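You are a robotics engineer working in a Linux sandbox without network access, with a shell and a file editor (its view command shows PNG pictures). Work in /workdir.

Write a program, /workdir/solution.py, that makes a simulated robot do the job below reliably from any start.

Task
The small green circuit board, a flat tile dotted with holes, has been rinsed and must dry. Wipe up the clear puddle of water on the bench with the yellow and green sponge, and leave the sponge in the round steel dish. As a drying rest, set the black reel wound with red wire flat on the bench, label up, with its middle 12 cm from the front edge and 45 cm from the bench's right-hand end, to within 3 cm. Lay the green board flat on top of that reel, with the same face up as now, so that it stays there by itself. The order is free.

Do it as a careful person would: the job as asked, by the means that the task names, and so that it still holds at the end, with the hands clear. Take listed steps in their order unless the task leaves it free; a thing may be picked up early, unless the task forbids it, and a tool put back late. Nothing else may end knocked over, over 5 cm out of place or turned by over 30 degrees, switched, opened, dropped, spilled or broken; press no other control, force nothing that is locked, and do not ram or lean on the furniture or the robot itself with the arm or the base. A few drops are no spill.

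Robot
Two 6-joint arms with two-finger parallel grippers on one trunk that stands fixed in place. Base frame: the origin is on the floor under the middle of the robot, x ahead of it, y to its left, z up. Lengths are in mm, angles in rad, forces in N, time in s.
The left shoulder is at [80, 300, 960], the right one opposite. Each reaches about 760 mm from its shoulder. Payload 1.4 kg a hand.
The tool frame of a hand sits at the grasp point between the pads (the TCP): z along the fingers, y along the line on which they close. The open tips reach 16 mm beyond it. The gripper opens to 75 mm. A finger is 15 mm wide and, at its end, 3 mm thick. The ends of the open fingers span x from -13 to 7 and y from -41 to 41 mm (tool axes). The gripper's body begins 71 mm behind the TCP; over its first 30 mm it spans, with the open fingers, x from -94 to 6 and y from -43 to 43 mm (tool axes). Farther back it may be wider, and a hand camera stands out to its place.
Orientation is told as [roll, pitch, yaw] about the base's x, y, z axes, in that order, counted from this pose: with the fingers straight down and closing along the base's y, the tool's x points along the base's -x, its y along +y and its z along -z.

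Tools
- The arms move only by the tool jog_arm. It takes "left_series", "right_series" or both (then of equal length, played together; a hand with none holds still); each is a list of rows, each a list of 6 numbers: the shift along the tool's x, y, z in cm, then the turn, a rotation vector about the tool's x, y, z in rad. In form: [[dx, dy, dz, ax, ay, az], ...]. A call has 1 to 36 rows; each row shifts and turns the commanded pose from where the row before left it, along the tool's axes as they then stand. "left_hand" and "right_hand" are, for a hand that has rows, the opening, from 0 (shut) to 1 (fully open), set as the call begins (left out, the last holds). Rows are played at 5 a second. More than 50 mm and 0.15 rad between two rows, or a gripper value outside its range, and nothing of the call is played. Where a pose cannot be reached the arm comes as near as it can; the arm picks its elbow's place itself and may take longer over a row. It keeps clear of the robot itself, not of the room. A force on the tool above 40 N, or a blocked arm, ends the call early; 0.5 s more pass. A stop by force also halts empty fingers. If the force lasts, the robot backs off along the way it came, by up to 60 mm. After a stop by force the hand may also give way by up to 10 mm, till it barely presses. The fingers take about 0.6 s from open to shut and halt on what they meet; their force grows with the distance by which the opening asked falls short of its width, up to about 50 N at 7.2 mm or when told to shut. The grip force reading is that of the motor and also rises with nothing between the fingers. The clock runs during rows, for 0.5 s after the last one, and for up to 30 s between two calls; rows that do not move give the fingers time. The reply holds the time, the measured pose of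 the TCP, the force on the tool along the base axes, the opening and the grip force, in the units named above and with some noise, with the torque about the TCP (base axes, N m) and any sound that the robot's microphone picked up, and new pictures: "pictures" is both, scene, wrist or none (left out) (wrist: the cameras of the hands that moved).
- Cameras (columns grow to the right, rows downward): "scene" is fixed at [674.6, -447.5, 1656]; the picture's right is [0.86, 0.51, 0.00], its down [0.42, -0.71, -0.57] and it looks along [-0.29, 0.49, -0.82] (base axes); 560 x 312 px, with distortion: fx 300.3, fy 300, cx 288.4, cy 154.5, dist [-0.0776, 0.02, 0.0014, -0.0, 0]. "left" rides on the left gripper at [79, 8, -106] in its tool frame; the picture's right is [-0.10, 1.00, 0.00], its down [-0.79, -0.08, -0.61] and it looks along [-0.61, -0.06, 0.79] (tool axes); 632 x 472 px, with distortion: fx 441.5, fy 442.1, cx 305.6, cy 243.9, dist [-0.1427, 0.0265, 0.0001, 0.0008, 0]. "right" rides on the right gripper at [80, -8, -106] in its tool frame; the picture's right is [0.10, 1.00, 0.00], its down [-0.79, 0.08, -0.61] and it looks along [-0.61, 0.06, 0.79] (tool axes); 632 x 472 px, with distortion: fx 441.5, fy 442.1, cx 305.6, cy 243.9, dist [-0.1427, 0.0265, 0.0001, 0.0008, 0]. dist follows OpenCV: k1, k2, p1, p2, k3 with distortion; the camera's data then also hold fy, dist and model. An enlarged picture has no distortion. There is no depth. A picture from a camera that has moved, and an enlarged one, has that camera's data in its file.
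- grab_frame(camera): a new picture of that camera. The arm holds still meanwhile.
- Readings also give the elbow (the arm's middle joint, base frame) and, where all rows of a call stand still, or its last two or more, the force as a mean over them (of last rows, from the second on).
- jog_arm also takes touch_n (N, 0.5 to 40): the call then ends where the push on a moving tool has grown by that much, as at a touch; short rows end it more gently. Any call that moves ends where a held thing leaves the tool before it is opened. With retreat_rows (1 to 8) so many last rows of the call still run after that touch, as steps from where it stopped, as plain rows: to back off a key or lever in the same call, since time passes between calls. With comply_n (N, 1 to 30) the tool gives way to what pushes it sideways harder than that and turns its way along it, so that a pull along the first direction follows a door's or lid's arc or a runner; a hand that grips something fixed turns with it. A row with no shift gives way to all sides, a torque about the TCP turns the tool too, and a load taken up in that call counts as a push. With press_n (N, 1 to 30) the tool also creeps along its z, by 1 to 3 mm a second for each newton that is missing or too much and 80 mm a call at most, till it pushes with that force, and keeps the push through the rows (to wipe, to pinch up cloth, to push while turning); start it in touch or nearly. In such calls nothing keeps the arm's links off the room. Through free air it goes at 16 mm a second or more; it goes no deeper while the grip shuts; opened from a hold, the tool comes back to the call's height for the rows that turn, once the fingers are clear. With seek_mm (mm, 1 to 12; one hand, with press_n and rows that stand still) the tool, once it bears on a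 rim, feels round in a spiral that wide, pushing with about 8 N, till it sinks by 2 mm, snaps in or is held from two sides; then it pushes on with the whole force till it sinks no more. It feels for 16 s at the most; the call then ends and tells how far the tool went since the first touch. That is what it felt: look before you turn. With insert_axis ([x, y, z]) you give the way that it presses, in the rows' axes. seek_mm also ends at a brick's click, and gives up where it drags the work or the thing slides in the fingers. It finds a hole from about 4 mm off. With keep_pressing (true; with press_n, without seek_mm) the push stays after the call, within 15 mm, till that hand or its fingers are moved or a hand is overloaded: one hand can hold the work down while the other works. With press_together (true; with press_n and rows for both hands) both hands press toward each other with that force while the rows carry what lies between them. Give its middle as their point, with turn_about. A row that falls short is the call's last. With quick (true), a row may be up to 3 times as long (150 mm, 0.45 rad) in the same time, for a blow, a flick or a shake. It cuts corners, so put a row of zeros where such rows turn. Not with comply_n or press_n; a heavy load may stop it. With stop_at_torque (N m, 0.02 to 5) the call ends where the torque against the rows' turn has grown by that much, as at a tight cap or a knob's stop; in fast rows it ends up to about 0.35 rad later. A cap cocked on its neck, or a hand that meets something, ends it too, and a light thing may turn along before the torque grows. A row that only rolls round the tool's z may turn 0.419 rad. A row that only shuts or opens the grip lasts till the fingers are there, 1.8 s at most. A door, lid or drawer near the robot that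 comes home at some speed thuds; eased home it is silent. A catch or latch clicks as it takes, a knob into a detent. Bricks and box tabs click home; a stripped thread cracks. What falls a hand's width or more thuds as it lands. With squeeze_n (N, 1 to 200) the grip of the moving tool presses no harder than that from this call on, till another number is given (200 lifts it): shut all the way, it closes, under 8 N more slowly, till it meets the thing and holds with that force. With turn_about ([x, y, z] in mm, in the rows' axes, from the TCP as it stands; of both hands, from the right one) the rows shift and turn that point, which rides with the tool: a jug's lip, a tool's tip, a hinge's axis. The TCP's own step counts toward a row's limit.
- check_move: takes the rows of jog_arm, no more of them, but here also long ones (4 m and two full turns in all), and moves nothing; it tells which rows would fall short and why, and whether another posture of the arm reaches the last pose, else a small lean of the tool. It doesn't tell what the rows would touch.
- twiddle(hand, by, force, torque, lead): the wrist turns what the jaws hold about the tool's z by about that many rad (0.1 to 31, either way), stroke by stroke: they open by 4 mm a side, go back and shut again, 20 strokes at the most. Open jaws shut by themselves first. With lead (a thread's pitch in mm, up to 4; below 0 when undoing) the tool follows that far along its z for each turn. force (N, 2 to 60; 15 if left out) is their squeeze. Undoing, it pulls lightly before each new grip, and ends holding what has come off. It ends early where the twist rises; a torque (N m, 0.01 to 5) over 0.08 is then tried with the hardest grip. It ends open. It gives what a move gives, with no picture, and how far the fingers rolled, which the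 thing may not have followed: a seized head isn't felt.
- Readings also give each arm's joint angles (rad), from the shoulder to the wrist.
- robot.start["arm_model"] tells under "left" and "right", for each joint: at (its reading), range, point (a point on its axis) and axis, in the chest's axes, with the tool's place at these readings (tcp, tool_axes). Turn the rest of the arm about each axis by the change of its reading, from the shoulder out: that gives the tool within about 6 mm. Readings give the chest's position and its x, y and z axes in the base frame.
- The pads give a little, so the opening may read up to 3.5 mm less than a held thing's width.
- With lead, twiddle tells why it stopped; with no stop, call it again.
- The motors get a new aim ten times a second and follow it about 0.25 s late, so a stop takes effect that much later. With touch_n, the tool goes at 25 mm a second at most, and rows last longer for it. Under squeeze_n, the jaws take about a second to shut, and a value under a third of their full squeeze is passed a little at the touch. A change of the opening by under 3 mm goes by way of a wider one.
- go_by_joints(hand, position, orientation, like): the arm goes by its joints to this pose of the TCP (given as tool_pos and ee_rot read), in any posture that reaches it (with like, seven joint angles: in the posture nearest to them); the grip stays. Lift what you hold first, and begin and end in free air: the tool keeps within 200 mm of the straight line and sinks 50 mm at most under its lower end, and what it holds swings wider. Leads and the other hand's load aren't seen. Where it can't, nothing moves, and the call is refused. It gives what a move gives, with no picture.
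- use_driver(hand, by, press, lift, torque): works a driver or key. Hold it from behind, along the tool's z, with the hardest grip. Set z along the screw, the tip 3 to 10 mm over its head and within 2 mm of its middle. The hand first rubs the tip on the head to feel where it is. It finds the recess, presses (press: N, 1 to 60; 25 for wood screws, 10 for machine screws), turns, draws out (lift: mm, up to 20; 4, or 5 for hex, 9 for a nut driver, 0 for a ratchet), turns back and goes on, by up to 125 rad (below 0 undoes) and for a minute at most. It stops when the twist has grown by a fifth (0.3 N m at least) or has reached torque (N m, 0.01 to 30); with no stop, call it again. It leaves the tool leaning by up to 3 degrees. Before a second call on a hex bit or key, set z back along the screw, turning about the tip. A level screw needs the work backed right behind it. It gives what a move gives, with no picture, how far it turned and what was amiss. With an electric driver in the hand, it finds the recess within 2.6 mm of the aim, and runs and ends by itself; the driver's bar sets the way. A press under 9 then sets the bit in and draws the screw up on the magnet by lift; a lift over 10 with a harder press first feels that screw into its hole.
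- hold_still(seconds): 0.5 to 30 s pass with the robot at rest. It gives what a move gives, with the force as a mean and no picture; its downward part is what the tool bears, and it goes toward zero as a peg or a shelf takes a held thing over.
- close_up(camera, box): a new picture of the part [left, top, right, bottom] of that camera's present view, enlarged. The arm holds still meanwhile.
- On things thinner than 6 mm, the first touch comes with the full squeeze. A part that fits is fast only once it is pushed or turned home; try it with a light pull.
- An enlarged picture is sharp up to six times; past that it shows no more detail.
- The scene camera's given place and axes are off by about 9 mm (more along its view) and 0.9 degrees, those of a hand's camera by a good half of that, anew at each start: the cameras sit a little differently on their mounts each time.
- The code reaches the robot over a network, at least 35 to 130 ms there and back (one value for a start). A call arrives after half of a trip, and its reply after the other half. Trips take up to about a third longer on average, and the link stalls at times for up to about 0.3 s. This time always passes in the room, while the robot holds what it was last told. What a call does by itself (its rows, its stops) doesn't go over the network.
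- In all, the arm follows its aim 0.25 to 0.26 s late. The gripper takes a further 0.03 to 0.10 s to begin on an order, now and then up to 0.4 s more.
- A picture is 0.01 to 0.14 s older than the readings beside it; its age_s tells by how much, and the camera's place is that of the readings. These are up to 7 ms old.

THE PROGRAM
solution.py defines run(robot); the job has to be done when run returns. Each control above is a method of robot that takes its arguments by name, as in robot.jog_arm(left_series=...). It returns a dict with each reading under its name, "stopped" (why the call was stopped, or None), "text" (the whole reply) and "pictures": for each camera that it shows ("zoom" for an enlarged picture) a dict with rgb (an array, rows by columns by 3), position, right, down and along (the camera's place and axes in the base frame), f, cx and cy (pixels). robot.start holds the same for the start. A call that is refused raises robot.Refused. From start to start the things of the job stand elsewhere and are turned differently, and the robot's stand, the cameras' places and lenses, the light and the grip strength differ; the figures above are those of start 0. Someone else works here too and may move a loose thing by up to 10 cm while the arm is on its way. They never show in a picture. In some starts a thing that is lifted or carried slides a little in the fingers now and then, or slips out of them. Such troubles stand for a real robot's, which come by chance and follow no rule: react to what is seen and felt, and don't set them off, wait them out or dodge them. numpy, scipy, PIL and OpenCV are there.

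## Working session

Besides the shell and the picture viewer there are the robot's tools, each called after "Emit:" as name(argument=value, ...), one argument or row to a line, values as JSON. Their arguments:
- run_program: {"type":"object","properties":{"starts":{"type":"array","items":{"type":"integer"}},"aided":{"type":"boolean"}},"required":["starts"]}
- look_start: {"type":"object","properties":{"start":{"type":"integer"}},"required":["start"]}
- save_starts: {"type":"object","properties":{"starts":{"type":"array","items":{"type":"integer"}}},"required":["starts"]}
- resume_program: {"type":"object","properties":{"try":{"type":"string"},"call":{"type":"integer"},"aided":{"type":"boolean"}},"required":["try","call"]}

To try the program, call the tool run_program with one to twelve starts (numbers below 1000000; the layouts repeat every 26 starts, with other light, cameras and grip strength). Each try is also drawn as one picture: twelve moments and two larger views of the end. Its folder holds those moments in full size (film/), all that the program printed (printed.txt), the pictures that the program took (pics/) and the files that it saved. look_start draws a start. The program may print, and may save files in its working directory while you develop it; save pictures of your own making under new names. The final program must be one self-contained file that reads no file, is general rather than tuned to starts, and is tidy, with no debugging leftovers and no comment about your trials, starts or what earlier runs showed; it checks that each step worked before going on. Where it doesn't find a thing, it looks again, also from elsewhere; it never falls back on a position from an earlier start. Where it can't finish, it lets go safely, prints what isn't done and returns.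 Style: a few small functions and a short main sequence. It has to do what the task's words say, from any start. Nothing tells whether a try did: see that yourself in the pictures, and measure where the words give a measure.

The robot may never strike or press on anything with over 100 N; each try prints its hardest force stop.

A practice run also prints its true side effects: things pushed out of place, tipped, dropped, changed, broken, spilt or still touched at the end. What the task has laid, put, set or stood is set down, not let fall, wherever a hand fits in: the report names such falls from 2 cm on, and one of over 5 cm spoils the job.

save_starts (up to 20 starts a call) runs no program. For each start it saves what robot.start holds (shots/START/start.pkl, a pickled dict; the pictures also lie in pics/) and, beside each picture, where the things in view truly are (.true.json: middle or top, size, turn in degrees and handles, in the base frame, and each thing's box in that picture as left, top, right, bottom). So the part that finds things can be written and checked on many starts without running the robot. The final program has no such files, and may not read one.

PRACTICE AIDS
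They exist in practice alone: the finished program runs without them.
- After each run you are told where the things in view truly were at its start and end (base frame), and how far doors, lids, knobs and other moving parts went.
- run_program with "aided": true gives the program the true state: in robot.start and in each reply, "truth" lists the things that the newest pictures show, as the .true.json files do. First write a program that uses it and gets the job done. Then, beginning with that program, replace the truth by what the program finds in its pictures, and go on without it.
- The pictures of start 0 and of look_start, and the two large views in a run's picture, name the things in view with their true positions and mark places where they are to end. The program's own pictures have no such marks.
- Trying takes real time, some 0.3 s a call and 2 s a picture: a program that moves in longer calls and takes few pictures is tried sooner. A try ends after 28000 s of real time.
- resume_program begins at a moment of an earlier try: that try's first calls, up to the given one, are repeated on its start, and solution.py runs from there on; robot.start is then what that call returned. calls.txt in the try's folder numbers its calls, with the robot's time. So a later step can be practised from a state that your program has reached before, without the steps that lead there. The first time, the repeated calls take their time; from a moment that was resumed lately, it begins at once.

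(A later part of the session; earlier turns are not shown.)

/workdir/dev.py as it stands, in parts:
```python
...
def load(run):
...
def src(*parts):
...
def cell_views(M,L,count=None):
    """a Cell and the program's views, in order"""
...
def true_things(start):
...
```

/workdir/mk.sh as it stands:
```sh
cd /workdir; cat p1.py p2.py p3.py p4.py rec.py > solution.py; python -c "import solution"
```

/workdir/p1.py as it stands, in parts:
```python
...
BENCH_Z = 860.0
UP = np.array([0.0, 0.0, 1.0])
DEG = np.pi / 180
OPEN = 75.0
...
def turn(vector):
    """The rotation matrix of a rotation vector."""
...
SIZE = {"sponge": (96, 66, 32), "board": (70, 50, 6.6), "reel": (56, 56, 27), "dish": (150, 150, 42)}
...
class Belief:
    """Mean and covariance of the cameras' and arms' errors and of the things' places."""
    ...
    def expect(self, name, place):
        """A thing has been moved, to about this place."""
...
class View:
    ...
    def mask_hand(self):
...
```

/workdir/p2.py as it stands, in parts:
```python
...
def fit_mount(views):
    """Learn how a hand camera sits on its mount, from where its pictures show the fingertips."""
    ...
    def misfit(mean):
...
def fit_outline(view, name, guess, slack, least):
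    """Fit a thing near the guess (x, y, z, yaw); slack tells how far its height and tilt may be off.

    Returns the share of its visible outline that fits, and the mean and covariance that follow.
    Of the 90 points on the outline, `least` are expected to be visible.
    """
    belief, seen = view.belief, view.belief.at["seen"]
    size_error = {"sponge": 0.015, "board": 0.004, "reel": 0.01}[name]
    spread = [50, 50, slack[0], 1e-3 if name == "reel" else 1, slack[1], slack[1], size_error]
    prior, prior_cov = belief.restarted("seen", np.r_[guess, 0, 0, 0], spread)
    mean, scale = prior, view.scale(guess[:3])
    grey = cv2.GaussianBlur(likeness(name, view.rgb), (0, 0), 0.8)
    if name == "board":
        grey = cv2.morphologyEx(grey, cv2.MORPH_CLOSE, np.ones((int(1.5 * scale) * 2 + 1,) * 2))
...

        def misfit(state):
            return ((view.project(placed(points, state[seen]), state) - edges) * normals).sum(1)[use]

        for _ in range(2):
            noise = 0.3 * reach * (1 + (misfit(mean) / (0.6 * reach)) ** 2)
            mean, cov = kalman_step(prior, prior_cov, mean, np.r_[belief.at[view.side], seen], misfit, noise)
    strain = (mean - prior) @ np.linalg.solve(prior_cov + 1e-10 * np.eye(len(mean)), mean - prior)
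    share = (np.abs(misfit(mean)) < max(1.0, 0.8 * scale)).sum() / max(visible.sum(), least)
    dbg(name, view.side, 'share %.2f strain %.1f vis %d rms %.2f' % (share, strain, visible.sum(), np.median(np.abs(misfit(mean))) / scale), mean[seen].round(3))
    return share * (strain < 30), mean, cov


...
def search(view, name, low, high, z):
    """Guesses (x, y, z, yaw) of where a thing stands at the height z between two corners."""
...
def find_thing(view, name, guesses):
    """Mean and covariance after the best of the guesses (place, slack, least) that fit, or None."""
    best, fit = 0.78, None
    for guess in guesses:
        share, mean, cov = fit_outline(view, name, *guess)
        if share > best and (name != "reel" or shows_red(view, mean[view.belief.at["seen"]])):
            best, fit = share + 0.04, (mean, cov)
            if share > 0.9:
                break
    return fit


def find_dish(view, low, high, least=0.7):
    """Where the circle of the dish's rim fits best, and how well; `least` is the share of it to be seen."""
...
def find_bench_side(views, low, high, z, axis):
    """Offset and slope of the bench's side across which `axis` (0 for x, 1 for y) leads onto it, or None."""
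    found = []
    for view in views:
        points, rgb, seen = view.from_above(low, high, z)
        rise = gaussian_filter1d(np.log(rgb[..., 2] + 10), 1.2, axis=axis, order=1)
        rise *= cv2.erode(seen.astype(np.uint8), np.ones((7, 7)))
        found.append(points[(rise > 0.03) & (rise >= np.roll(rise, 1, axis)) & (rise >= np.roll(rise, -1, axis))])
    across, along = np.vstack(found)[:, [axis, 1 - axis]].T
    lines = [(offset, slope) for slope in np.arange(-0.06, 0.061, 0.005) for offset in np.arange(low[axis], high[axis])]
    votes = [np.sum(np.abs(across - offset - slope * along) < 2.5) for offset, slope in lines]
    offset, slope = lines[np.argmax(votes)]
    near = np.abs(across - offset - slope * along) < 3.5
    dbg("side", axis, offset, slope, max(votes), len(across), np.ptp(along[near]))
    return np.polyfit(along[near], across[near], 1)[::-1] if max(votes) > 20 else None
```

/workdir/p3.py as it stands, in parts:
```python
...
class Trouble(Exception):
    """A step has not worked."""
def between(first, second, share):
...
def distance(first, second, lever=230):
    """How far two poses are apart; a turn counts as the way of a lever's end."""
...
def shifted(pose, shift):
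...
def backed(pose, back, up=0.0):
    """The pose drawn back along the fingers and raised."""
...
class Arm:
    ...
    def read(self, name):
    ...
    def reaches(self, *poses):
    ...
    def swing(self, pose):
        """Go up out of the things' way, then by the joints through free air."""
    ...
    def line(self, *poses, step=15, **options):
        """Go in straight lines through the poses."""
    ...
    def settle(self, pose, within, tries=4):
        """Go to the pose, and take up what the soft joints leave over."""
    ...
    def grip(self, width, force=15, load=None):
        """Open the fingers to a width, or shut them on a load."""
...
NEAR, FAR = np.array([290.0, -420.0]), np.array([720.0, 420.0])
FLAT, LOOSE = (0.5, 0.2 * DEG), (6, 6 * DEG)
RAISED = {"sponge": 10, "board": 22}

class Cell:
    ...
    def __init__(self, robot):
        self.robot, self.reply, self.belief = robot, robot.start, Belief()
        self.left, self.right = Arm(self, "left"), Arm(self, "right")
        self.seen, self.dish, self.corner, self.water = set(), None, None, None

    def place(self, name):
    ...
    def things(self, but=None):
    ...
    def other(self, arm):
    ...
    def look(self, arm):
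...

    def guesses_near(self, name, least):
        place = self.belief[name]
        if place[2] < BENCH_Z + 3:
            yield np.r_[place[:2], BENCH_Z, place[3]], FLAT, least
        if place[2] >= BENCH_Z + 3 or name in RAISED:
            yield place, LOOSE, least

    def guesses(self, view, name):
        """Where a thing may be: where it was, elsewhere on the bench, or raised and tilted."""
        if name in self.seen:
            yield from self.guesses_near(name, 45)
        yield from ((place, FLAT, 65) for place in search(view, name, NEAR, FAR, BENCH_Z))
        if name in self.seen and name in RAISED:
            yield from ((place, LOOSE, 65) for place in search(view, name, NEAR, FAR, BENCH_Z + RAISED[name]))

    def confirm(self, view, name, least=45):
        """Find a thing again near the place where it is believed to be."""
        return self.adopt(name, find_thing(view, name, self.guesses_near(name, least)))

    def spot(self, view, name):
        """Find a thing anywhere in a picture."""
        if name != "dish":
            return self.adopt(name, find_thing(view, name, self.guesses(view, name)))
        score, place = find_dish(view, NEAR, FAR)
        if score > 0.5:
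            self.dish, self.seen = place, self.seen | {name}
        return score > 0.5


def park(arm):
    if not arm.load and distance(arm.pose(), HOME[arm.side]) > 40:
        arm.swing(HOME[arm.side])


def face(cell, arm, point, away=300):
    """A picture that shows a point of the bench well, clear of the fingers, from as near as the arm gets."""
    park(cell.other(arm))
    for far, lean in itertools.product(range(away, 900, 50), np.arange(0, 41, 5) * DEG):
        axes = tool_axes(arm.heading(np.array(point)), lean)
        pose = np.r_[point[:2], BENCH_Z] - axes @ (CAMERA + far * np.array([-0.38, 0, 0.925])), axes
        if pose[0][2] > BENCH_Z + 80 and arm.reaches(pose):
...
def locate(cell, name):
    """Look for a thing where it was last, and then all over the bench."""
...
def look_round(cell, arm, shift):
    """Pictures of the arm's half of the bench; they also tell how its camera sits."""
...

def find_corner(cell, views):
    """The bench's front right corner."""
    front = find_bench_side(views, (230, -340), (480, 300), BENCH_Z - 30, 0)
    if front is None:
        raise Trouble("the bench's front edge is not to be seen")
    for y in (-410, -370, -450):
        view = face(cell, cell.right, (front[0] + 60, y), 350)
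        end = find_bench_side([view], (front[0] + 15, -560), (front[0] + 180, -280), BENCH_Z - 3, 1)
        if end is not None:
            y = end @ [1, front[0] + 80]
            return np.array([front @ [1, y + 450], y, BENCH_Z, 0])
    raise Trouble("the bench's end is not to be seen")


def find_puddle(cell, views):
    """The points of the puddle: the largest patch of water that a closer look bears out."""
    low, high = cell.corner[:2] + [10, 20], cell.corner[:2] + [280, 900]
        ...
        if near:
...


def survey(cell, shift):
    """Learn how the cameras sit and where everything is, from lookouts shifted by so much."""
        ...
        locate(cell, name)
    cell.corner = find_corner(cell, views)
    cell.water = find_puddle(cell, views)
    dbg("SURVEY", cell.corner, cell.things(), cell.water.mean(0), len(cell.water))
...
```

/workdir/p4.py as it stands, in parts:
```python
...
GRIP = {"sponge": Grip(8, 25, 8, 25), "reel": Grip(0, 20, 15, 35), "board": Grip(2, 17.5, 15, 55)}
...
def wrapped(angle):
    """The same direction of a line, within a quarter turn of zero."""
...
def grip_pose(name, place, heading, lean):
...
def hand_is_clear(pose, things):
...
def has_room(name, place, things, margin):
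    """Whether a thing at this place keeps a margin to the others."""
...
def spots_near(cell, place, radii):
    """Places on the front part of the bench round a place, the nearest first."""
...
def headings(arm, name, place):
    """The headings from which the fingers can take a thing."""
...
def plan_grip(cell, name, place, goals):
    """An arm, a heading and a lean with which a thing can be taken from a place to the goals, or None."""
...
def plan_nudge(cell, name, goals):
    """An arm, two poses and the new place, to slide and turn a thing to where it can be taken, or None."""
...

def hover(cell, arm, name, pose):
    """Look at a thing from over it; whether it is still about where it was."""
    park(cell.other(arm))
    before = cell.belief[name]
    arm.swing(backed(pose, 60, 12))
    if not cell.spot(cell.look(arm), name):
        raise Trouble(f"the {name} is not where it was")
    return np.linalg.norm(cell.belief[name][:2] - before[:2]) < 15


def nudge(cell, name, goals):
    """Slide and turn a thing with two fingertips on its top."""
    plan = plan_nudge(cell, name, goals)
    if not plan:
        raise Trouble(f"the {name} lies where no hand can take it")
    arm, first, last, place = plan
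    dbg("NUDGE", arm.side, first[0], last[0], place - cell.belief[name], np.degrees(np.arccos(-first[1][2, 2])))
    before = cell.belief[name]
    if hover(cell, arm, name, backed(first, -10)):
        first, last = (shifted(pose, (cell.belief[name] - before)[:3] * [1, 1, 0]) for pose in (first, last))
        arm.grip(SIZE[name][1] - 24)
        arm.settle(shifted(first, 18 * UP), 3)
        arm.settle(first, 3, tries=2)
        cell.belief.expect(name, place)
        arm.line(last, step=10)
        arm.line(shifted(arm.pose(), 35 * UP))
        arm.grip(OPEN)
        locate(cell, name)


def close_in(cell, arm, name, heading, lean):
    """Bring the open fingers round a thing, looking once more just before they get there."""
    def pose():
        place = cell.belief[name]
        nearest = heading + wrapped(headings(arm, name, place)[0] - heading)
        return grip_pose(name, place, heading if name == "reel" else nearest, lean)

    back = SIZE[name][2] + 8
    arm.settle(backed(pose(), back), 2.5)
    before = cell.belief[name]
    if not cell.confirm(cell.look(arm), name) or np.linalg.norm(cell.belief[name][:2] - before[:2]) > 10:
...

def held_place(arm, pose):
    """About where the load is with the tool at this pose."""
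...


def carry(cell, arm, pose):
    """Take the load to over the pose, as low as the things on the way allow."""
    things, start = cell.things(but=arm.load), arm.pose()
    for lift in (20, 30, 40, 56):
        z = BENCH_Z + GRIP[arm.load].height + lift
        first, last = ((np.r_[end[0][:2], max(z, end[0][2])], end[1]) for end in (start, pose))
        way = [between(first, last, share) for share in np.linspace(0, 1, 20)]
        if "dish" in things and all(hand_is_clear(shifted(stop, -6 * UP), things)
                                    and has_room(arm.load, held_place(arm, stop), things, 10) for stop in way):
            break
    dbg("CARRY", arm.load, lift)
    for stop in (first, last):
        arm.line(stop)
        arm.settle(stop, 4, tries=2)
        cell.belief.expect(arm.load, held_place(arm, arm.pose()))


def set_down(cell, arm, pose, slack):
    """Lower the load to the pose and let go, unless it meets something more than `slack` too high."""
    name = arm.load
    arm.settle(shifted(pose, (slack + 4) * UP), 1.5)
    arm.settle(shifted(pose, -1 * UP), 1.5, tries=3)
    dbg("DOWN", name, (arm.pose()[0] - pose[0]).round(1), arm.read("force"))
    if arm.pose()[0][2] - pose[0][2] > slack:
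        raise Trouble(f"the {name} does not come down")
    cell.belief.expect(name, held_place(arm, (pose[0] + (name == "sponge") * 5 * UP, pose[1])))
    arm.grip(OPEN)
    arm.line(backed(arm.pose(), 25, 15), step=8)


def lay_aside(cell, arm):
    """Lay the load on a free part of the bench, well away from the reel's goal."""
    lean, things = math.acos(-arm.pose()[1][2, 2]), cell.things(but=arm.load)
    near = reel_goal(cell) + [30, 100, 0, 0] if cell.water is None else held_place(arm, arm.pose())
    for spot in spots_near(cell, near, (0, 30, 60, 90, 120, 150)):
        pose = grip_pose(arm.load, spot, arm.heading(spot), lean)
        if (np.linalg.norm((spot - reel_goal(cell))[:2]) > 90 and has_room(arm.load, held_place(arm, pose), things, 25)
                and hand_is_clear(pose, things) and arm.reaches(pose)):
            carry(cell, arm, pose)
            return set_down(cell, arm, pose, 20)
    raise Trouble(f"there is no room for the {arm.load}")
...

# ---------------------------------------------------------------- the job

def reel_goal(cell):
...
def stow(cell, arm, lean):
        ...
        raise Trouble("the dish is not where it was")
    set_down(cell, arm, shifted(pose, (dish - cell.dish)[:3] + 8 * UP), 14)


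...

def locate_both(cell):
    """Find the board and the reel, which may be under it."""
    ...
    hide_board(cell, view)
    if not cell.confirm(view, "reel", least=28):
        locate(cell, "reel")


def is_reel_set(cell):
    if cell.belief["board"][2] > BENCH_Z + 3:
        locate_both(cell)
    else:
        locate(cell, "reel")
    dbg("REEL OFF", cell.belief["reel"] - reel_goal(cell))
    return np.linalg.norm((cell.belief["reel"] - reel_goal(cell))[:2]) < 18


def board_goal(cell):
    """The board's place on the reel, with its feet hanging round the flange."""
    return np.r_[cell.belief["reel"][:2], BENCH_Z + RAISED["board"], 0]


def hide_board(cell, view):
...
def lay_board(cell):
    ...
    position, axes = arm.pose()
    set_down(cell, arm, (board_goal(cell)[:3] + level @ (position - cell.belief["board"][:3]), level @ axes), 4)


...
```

```bash
cd /workdir && cat > ed.py <<'E'
def sub(f, a, b):
    s=open(f).read(); assert s.count(a)==1, (f, a, s.count(a)); open(f,'w').write(s.replace(a,b))
def fn(f, start, end, new):
    s=open(f).read(); assert s.count(start)==1,(start,s.count(start)); a=s.index(start); b=s.index(end,a+1) if end else len(s)
    open(f,'w').write(s[:a]+new+s[b:])
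E
python - <<'E'
from ed import *
sub('p2.py','''    Returns the share of its visible outline that fits, and the mean and covariance that follow.
    Of the 90 points on the outline, `least` are expected to be visible.
''','''    Returns the share of its visible outline that fits, and the mean and covariance that follow.
    The share is zero unless `least` of the 90 points on the outline fit.
''')
sub('p2.py','''    share = (np.abs(misfit(mean)) < max(1.0, 0.8 * scale)).sum() / max(visible.sum(), least)
''','''    fitting = (np.abs(misfit(mean)) < max(1.0, 0.8 * scale)).sum()
    share = fitting / visible.sum()
''')
sub('p2.py','return share * (strain < 30), mean, cov','return share * (strain < 30 and fitting >= least), mean, cov')
sub('p2.py','best, fit = 0.78, None','best, fit = 0.8, None')
fn('p3.py','    def guesses_near','def park(arm)','''    def guesses_near(self, name, least):
        place = self.belief[name]
        if place[2] < BENCH_Z + 3 or name not in self.loose:
            yield np.r_[place[:2], BENCH_Z, place[3]], FLAT, least
        if name in self.loose:
            yield place, LOOSE, least

    def guesses_far(self, view, name, least):
        yield from ((place, FLAT, least) for place in search(view, name, NEAR, FAR, BENCH_Z))
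        if name in self.loose:
            yield from ((place, LOOSE, least) for place in search(view, name, NEAR, FAR, BENCH_Z + RAISED[name]))

    def confirm(self, view, name, least=40):
        """Find a thing again near the place where it is believed to be."""
        return self.adopt(name, find_thing(view, name, self.guesses_near(name, least)))

    def discover(self, view, name):
        """Find a thing anywhere in a picture that shows it whole."""
        return self.adopt(name, find_thing(view, name, self.guesses_far(view, name, 80)))

    def spot(self, view, name):
        """Find a thing where it was, or else anywhere in a picture."""
        if name == "dish":
            return self.spot_dish([view])
        near = self.guesses_near(name, 50) if name in self.seen else []
        return self.adopt(name, find_thing(view, name, itertools.chain(near, self.guesses_far(view, name, 68))))

    def spot_dish(self, views):
        score, place = max((find_dish(view, NEAR, FAR) for view in views), key=lambda found: found[0])
        if score > 0.5:
            self.dish, self.seen = place, self.seen | {"dish"}
        return score > 0.5

    def touch(self, name, place):
        """A hand moves a thing to about this place; the sponge and the board may then lie raised and tilted."""
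        self.belief.expect(name, place)
        self.loose |= RAISED.keys() & {name}


''')
sub('p3.py','''        self.seen, self.dish, self.corner, self.water = set(), None, None, None
''','''        self.seen, self.loose, self.edge_views = set(), set(), []
        self.dish = self.corner = self.water = None
''')
sub('p3.py','RAISED = {"sponge": 10, "board": 22}','RAISED = {"sponge": 12, "board": 24}')
fn('p3.py','def find_corner','def find_puddle','''def find_corner(cell):
    """The bench's front right corner, by the belief as it is now; the last of the edge views shows the end."""
    front = find_bench_side(cell.edge_views, (230, -340), (480, 300), BENCH_Z - 30, 0)
    if front is None:
        raise Trouble("the bench's front edge is not to be seen")
    for y in (-410, -370, -450, -410):
        end = find_bench_side(cell.edge_views[8:][-1:], (front[0] + 15, -560), (front[0] + 180, -280), BENCH_Z - 3, 1)
        if end is not None:
            y = end @ [1, front[0] + 80]
            return np.array([front @ [1, y + 450], y, BENCH_Z, 0])
        cell.edge_views.append(face(cell, cell.right, (front[0] + 60, y), 350))
    raise Trouble("the bench's end is not to be seen")


''')
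fn('p3.py','def survey',None,'''def take_stock(cell, views):
    for view, name in itertools.product(views, ("reel", "board", "sponge")):
        cell.discover(view, name)
    cell.spot_dish(views[4:])


def survey(cell, shift):
    """Learn how the cameras sit and where everything is, from lookouts shifted by so much."""
    cell.belief, cell.seen = Belief(), set()
    views = look_round(cell, cell.left, shift) + look_round(cell, cell.right, shift)
    take_stock(cell, views)
    for name in sorted(SIZE.keys() - cell.seen):
        locate(cell, name)
    cell.edge_views = list(views)
    cell.corner = find_corner(cell)
    cell.water = find_puddle(cell, views)
    dbg("SURVEY", cell.corner, cell.things(), cell.water.mean(0), len(cell.water))
    return True
''')
sub('p2.py','''    found = []
    for view in views:''','''    found = [np.zeros((0, 3))]
    for view in views:''')
sub('p2.py','''    dbg("side", axis, offset, slope, max(votes), len(across), np.ptp(along[near]))
''','''    dbg("side", axis, offset, slope, max(votes), len(across))
''')
E
cat > t9.py <<'E'
from dev import *
import sys,time
M=src('p1.py','p2.py','p3.py')
for run in sorted(sum((glob.glob('runs/'+a+'*') for a in sys.argv[1:]),[])):
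    run=run[5:]; L=load(run); cell,V=cell_views(M,L,9); T=true_things(int(run.split('start')[1]))
    for vs in (V[:4],V[4:8]):
        assert M.fit_mount(vs); [v.mask_hand() for v in vs]
    got=[]; ad=cell.adopt
    def adopt(name,fit):
        got.append(name[0] if fit else '.'); return ad(name,fit)
    cell.adopt=adopt; t=time.time()
    M.take_stock(cell,V[:8]); cell.edge_views=V
    c=M.find_corner(cell)
    print(run,' '.join(''.join(got[i:i+3]) for i in range(0,24,3)),' '.join('%s%s'%(n[0],(p[:2]-T[n][:2]).round().astype(int)) for n,p in cell.things().items()),'corner',(c[:2]-T['board'][:2]+[220,510]).round(),'%.0fs'%(time.time()-t))
E
python t9.py 010 011
```

```text
010_start52 ... r.s .bs ..s ... ..s .bs .bs b[ 7 -2] d[ 2 -2] r[ 7 -1] s[ 4 -3] corner [ 2. -4.] 12s
010_start54 r.. rb. rbs ... ... ... r.s .b. b[ 6 -1] d[ 4 -4] r[7 2] s[ 5 -4] corner [  3. -10.] 11s
010_start59 ... r.. .b. ..s ... ... r.s .bs b[3 6] d[ 6 -1] r[1 7] s[3 3] corner [-1. -7.] 12s
010_start74 ... rb. r.s ..s ... .b. ... .bs b[8 1] d[ 5 -2] r[10  5] s[7 1] corner [ 5. -2.] 11s
011_start53 ... r.s rb. .bs ... ..s r.. .bs b[7 0] d[ 6 -4] r[6 1] s[ 6 -2] corner [ 4. -6.] 10s
011_start55 ... rb. rb. ..s ... ... r.. .bs b[6 4] d[ 6 -4] r[5 5] s[5 1] corner [ 5. -6.] 11s
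011_start56 ... rb. rb. .bs ... ... r.s .bs b[5 1] d[ 4 -1] r[3 3] s[ 3 -1] corner [ 2. -5.] 11s
011_start57 ... r.s .bs ... ... ... rbs .bs b[4 0] d[ 2 -4] r[5 1] s[ 2 -1] corner [ 0. -5.] 11s
011_start58 ... r.. .b. ... ... ... .b. rb. b[ 4 -1] d[ 2 -2] r[5 2] corner [ 1. -2.] 12s
011_start60 ... r.. rb. .bs ... ... r.. .bs b[6 0] d[ 1 -4] r[7 2] s[ 3 -1] corner [ 2. -8.] 11s
011_start61 ... r.s .bs ..s ... ... .bs .b. b[ 6 -3] d[ 2 -3] r[6 0] s[ 4 -4] corner [ 1. -3.] 12s
011_start62 ... r.. .bs ..s ..s ..s r.s .b. b[4 1] d[ 4 -4] r[3 4] s[ 3 -2] corner [ 1. -5.] 12s
011_start63 ... r.s rb. .bs ... .b. r.s rb. b[ 3 -3] d[ 2 -5] r[3 0] s[ 2 -4] corner [ 1. -4.] 11s
011_start64 ... ..s rb. .bs ... .b. r.s rbs b[4 0] d[ 5 -4] r[4 2] s[ 2 -2] corner [ 2. -5.] 11s
011_start65 ... r.. rb. .bs ... ... r.. .bs b[4 0] d[ 7 -2] r[2 2] s[ 4 -2] corner [ 1. -3.] 12s
```

```bash
cd /workdir && python - <<'E'
from ed import *
fn('p3.py','def find_corner','def find_puddle','''def find_corner(cell, views):
    """The bench's front right corner."""
    front = find_bench_side(views, (230, -340), (480, 300), BENCH_Z - 30, 0)
    if front is None:
        raise Trouble("the bench's front edge is not to be seen")
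    for y in (-410, -370, -450):
        view = face(cell, cell.right, (front[0] + 60, y), 350)
        end = find_bench_side([view], (front[0] + 15, -560), (front[0] + 180, -280), BENCH_Z - 3, 1)
        if end is not None:
            y = end @ [1, front[0] + 80]
            return np.array([front @ [1, y + 450], y, BENCH_Z, 0])
    raise Trouble("the bench's end is not to be seen")


''')
sub('p3.py','''    cell.edge_views = list(views)
    cell.corner = find_corner(cell)
''','''    cell.corner = find_corner(cell, views)
''')
sub('p3.py','''        self.seen, self.loose, self.edge_views = set(), set(), []
''','''        self.seen, self.loose = set(), set()
''')
sub('p2.py','found = [np.zeros((0, 3))]','found = []')

fn('p4.py','def hover','def held_place','''def hover(cell, arm, name, pose):
    """Look at a thing from over it; whether it is still about where it was."""
    park(cell.other(arm))
    before = cell.belief[name]
    arm.swing(backed(pose, 60, 12))
    if not cell.spot(cell.look(arm), name):
        locate(cell, name)
        return False
    return np.linalg.norm(cell.belief[name][:2] - before[:2]) < 15


def nudge(cell, name, goals):
    """Slide and turn a thing with two fingertips on its top."""
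    plan = plan_nudge(cell, name, goals)
    if not plan:
        raise Trouble(f"the {name} lies where no hand can take it")
    arm, first, last, place = plan
    dbg("NUDGE", arm.side, first[0], last[0], place - cell.belief[name], np.degrees(np.arccos(-first[1][2, 2])))
    before = cell.belief[name]
    if hover(cell, arm, name, backed(first, -10)):
        first, last = (shifted(pose, (cell.belief[name] - before)[:3] * [1, 1, 0]) for pose in (first, last))
        arm.grip(SIZE[name][1] - 24)
        arm.settle(shifted(first, 18 * UP), 3)
        arm.settle(first, 3, tries=2)
        cell.belief.expect(name, place)
        arm.line(last, step=10)
        arm.line(shifted(arm.pose(), 35 * UP))
        arm.grip(OPEN)
        locate(cell, name)


def close_in(cell, arm, name, heading, lean):
    """Lower the open fingers round a thing, after one more look from just over it; whether they got there."""
    def pose(height):
        place = cell.belief[name]
        nearest = heading + wrapped(headings(arm, name, place)[0] - heading)
        return shifted(grip_pose(name, place, heading if name == "reel" else nearest, lean), height * UP)

    over = SIZE[name][2] + 10
    arm.settle(pose(over), 2.5)
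    before = cell.belief[name]
    if not cell.confirm(cell.look(arm), name) or np.linalg.norm(cell.belief[name][:2] - before[:2]) > 10:
        dbg("MOVED", name)
        return False
    arm.settle(pose(over), 1.2)
    target = pose(0)
    cell.touch(name, cell.belief[name])
    arm.settle(target, 1.5)
    dbg("AT", name, (arm.pose()[0] - target[0]) @ turn(UP * heading), arm.read("force"))
    return arm.pose()[0][2] - target[0][2] < (3 if name == "board" else 6)


def take(cell, name, goals):
    """Pick a thing up so that it can be brought to the goals; the arm that holds it and its lean."""
    for _ in range(8):
        plan = plan_grip(cell, name, cell.belief[name], goals)
        if not plan:
            nudge(cell, name, goals)
            continue
        arm, heading, lean = plan
        dbg("PLAN", name, arm.side, round(heading / DEG), round(lean / DEG))
        pose = grip_pose(name, cell.belief[name], heading, lean)
        if hover(cell, arm, name, pose) and close_in(cell, arm, name, heading, lean):
            arm.grip(0, GRIP[name].force, load=name)
            return arm, lean
    raise Trouble(f"the {name} could not be taken")


''')
fn('p4.py','def carry','# ---------------------------------------------------------------- the job','''def carry(cell, arm, pose):
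    """Take the load to over the pose in short legs, each as low as the things near it allow."""
    things, start = cell.things(but=arm.load), arm.pose()
    legs = int(distance(start, pose) / 50) + 1

    def stop(leg, lift):
        position, axes = between(start, pose, np.clip(leg / legs, 0, 1))
        return np.r_[position[:2], BENCH_Z + GRIP[arm.load].height + lift], axes

    def is_free(place):
        return ("dish" in things and hand_is_clear(shifted(place, -10 * UP), things)
                and has_room(arm.load, held_place(arm, place), things, 15))

    for leg in range(legs + 1):
        near = np.linspace(leg - 1, leg + 1, 7)
        lift = next((lift for lift in (24, 34, 45) if all(is_free(stop(at, lift)) for at in near)), 57)
        arm.line(stop(leg, lift))
        dbg("   leg", leg, lift, (arm.pose()[0] - stop(leg, lift)[0]).round(1))
        if leg in (0, legs):
            arm.settle(stop(leg, lift), 4, tries=2)
        cell.belief.expect(arm.load, held_place(arm, arm.pose()))


def set_down(cell, arm, pose, slack):
    """Lower the load to the pose and let go, unless it meets something more than `slack` too high."""
    name = arm.load
    arm.settle(shifted(pose, (slack + 4) * UP), 1.5)
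    arm.settle(shifted(pose, -1 * UP), 1.5, tries=3)
    dbg("DOWN", name, (arm.pose()[0] - pose[0]).round(1), arm.read("force"))
    if arm.pose()[0][2] - pose[0][2] > slack:
        raise Trouble(f"the {name} does not come down")
    cell.belief.expect(name, held_place(arm, pose))
    arm.grip(OPEN)
    arm.line(backed(arm.pose(), 25, 15), step=8)


def lay_aside(cell, arm):
    """Lay the load on a free part of the bench, well away from the reel's goal; failing that, where it is."""
    lean, things = math.acos(-arm.pose()[1][2, 2]), cell.things(but=arm.load)
    here = held_place(arm, arm.pose())
    near = reel_goal(cell) + [30, 100, 0, 0] if arm is cell.left and cell.water is None else here
    for spot in spots_near(cell, near, (0, 30, 60, 90, 120, 150)):
        pose = grip_pose(arm.load, spot, arm.heading(spot), lean)
        if (np.linalg.norm((spot - reel_goal(cell))[:2]) > 90 and has_room(arm.load, held_place(arm, pose), things, 25)
                and hand_is_clear(pose, things) and arm.reaches(pose)):
            carry(cell, arm, pose)
            return set_down(cell, arm, pose, 20)
    return set_down(cell, arm, shifted(arm.pose(), (BENCH_Z - here[2]) * UP), 50)


def recover(cell):
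    """After trouble: lay down what is still held and open the hands."""
    for arm in (cell.left, cell.right):
        with suppress(Trouble, cell.robot.Refused):
            if arm.load and arm.read("gripper_width") >= GRIP[arm.load].least:
                lay_aside(cell, arm)
        if arm.load:
            cell.belief.expect(arm.load, held_place(arm, arm.pose()) * [1, 1, 0, 1] + [0, 0, BENCH_Z, 0])
        with suppress(Trouble, cell.robot.Refused):
            if arm.load or arm.read("gripper_width") < OPEN - 2:
                arm.grip(OPEN)


''')
sub('p4.py','set_down(cell, arm, shifted(pose, (dish - cell.dish)[:3] + 8 * UP), 14)','set_down(cell, arm, shifted(pose, (dish - cell.dish)[:3] + 9 * UP), 14)')
sub('p4.py','level @ axes), 4)','level @ axes), 6)')
fn('p4.py','def locate_both','def board_goal','''def is_reel_set(cell):
    covered = cell.belief["board"][2] > BENCH_Z + 3
    if covered:
        view = locate(cell, "board")
        hide_board(cell, view)
        covered = cell.confirm(view, "reel", least=22)
    if not covered:
        locate(cell, "reel")
    dbg("REEL OFF", cell.belief["reel"] - reel_goal(cell))
    return np.linalg.norm((cell.belief["reel"] - reel_goal(cell))[:2]) < (20 if covered else 12)


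''')
sub('p4.py','cell.confirm(view, "reel", least=28)','cell.confirm(view, "reel", least=22)')
E
grep -n "^def \|^class " p4.py | tr '\n' ' '; sh mk.sh; grep -h WIPED runs/01[01]*/dbg.txt | awk '{print $NF}' | sort -n | tr '\n' ' '
cat > summ.py <<'E'
import sys,glob,re
for run in sorted(sum((glob.glob('runs/'+a+'*') for a in sys.argv[1:]),[])):
    out=[]; legs=[]
    for l in open(run+'/dbg.txt'):
        w=l.replace('[',' ').replace(']',' ').split()
        if len(w)<2: continue
        f=lambda a:','.join('%.0f'%float(x) for x in a)
        if w[1]=='AT': out.append('@%s(%s)'%(w[2][0],f(w[3:6])))
        elif w[1]=='DOWN': out.append('v%s(%s)'%(w[2][0],f(w[5:6])))
        elif w[1]=='grip' and w[2]=='0': out.append('g%.0f'%float(w[3]))
        elif w[1]=='WIPED': out.append('w%.0f'%float(w[-1]))
        elif w[1]=='NUDGE': out.append('NUDGE')
        elif w[1]=='MOVED': out.append('MOVED@'+w[0])
        elif w[1]=='REACH': out.append('REACH@'+w[0])
        elif w[1]=='TROUBLE': out.append('!%s:%s!'%(w[0],' '.join(w[2:9])))
        elif w[1]=='film': out.append('f%s'%w[5])
        elif w[1]=='leg' and w[2]!='0': legs.append(float(w[6]))
        elif w[1:3]==['ON','REEL'] and float(w[5])>-15: out.append('ON(%s|%.1f)'%(f(w[3:6]),float(w[6])))
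    print(run[5:],' '.join(out),'sag%.0f'%min(legs or [0]))
E
```

```text
13:def wrapped(angle): 18:def grip_pose(name, place, heading, lean): 22:def is_clear(balls, things): 29:def hand_is_clear(pose, things): 34:def has_room(name, place, things, margin): 41:def spots_near(cell, place, radii): 47:def headings(arm, name, place): 55:def goal_pose(arm, name, goal, lean): 64:def plan_grip(cell, name, place, goals): 77:def plan_nudge(cell, name, goals): 100:def hover(cell, arm, name, pose): 111:def nudge(cell, name, goals): 131:def close_in(cell, arm, name, heading, lean): 152:def take(cell, name, goals): 168:def held_place(arm, pose): 175:def carry(cell, arm, pose): 198:def set_down(cell, arm, pose, slack): 211:def lay_aside(cell, arm): 225:def recover(cell): 240:def reel_goal(cell): 244:def wipe(cell, arm, lean): 269:def stow(cell, arm, lean): 282:def clean_up(cell): 290:def is_clean(cell): 303:def set_reel(cell): 314:def is_reel_set(cell): 326:def board_goal(cell): 331:def hide_board(cell, view): 335:def lay_board(cell): 349:def is_board_laid(cell): 363:def attempt(cell, action, *arguments): 373:def work(cell, tries): 387:def withdraw(cell): 392:def run(robot): 25.7 25.7 25.7 28.6 28.7 28.7 38.5 38.5 39.6 39.6 40.9 40.9 42.3 42.3 42.7 42.9 42.9 42.9 43.5 44.6 45.0 45.8 45.9 46.0 46.0 46.0 46.2 48.1 48.1 48.3 49.0 49.0 49.1 49.9 
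```

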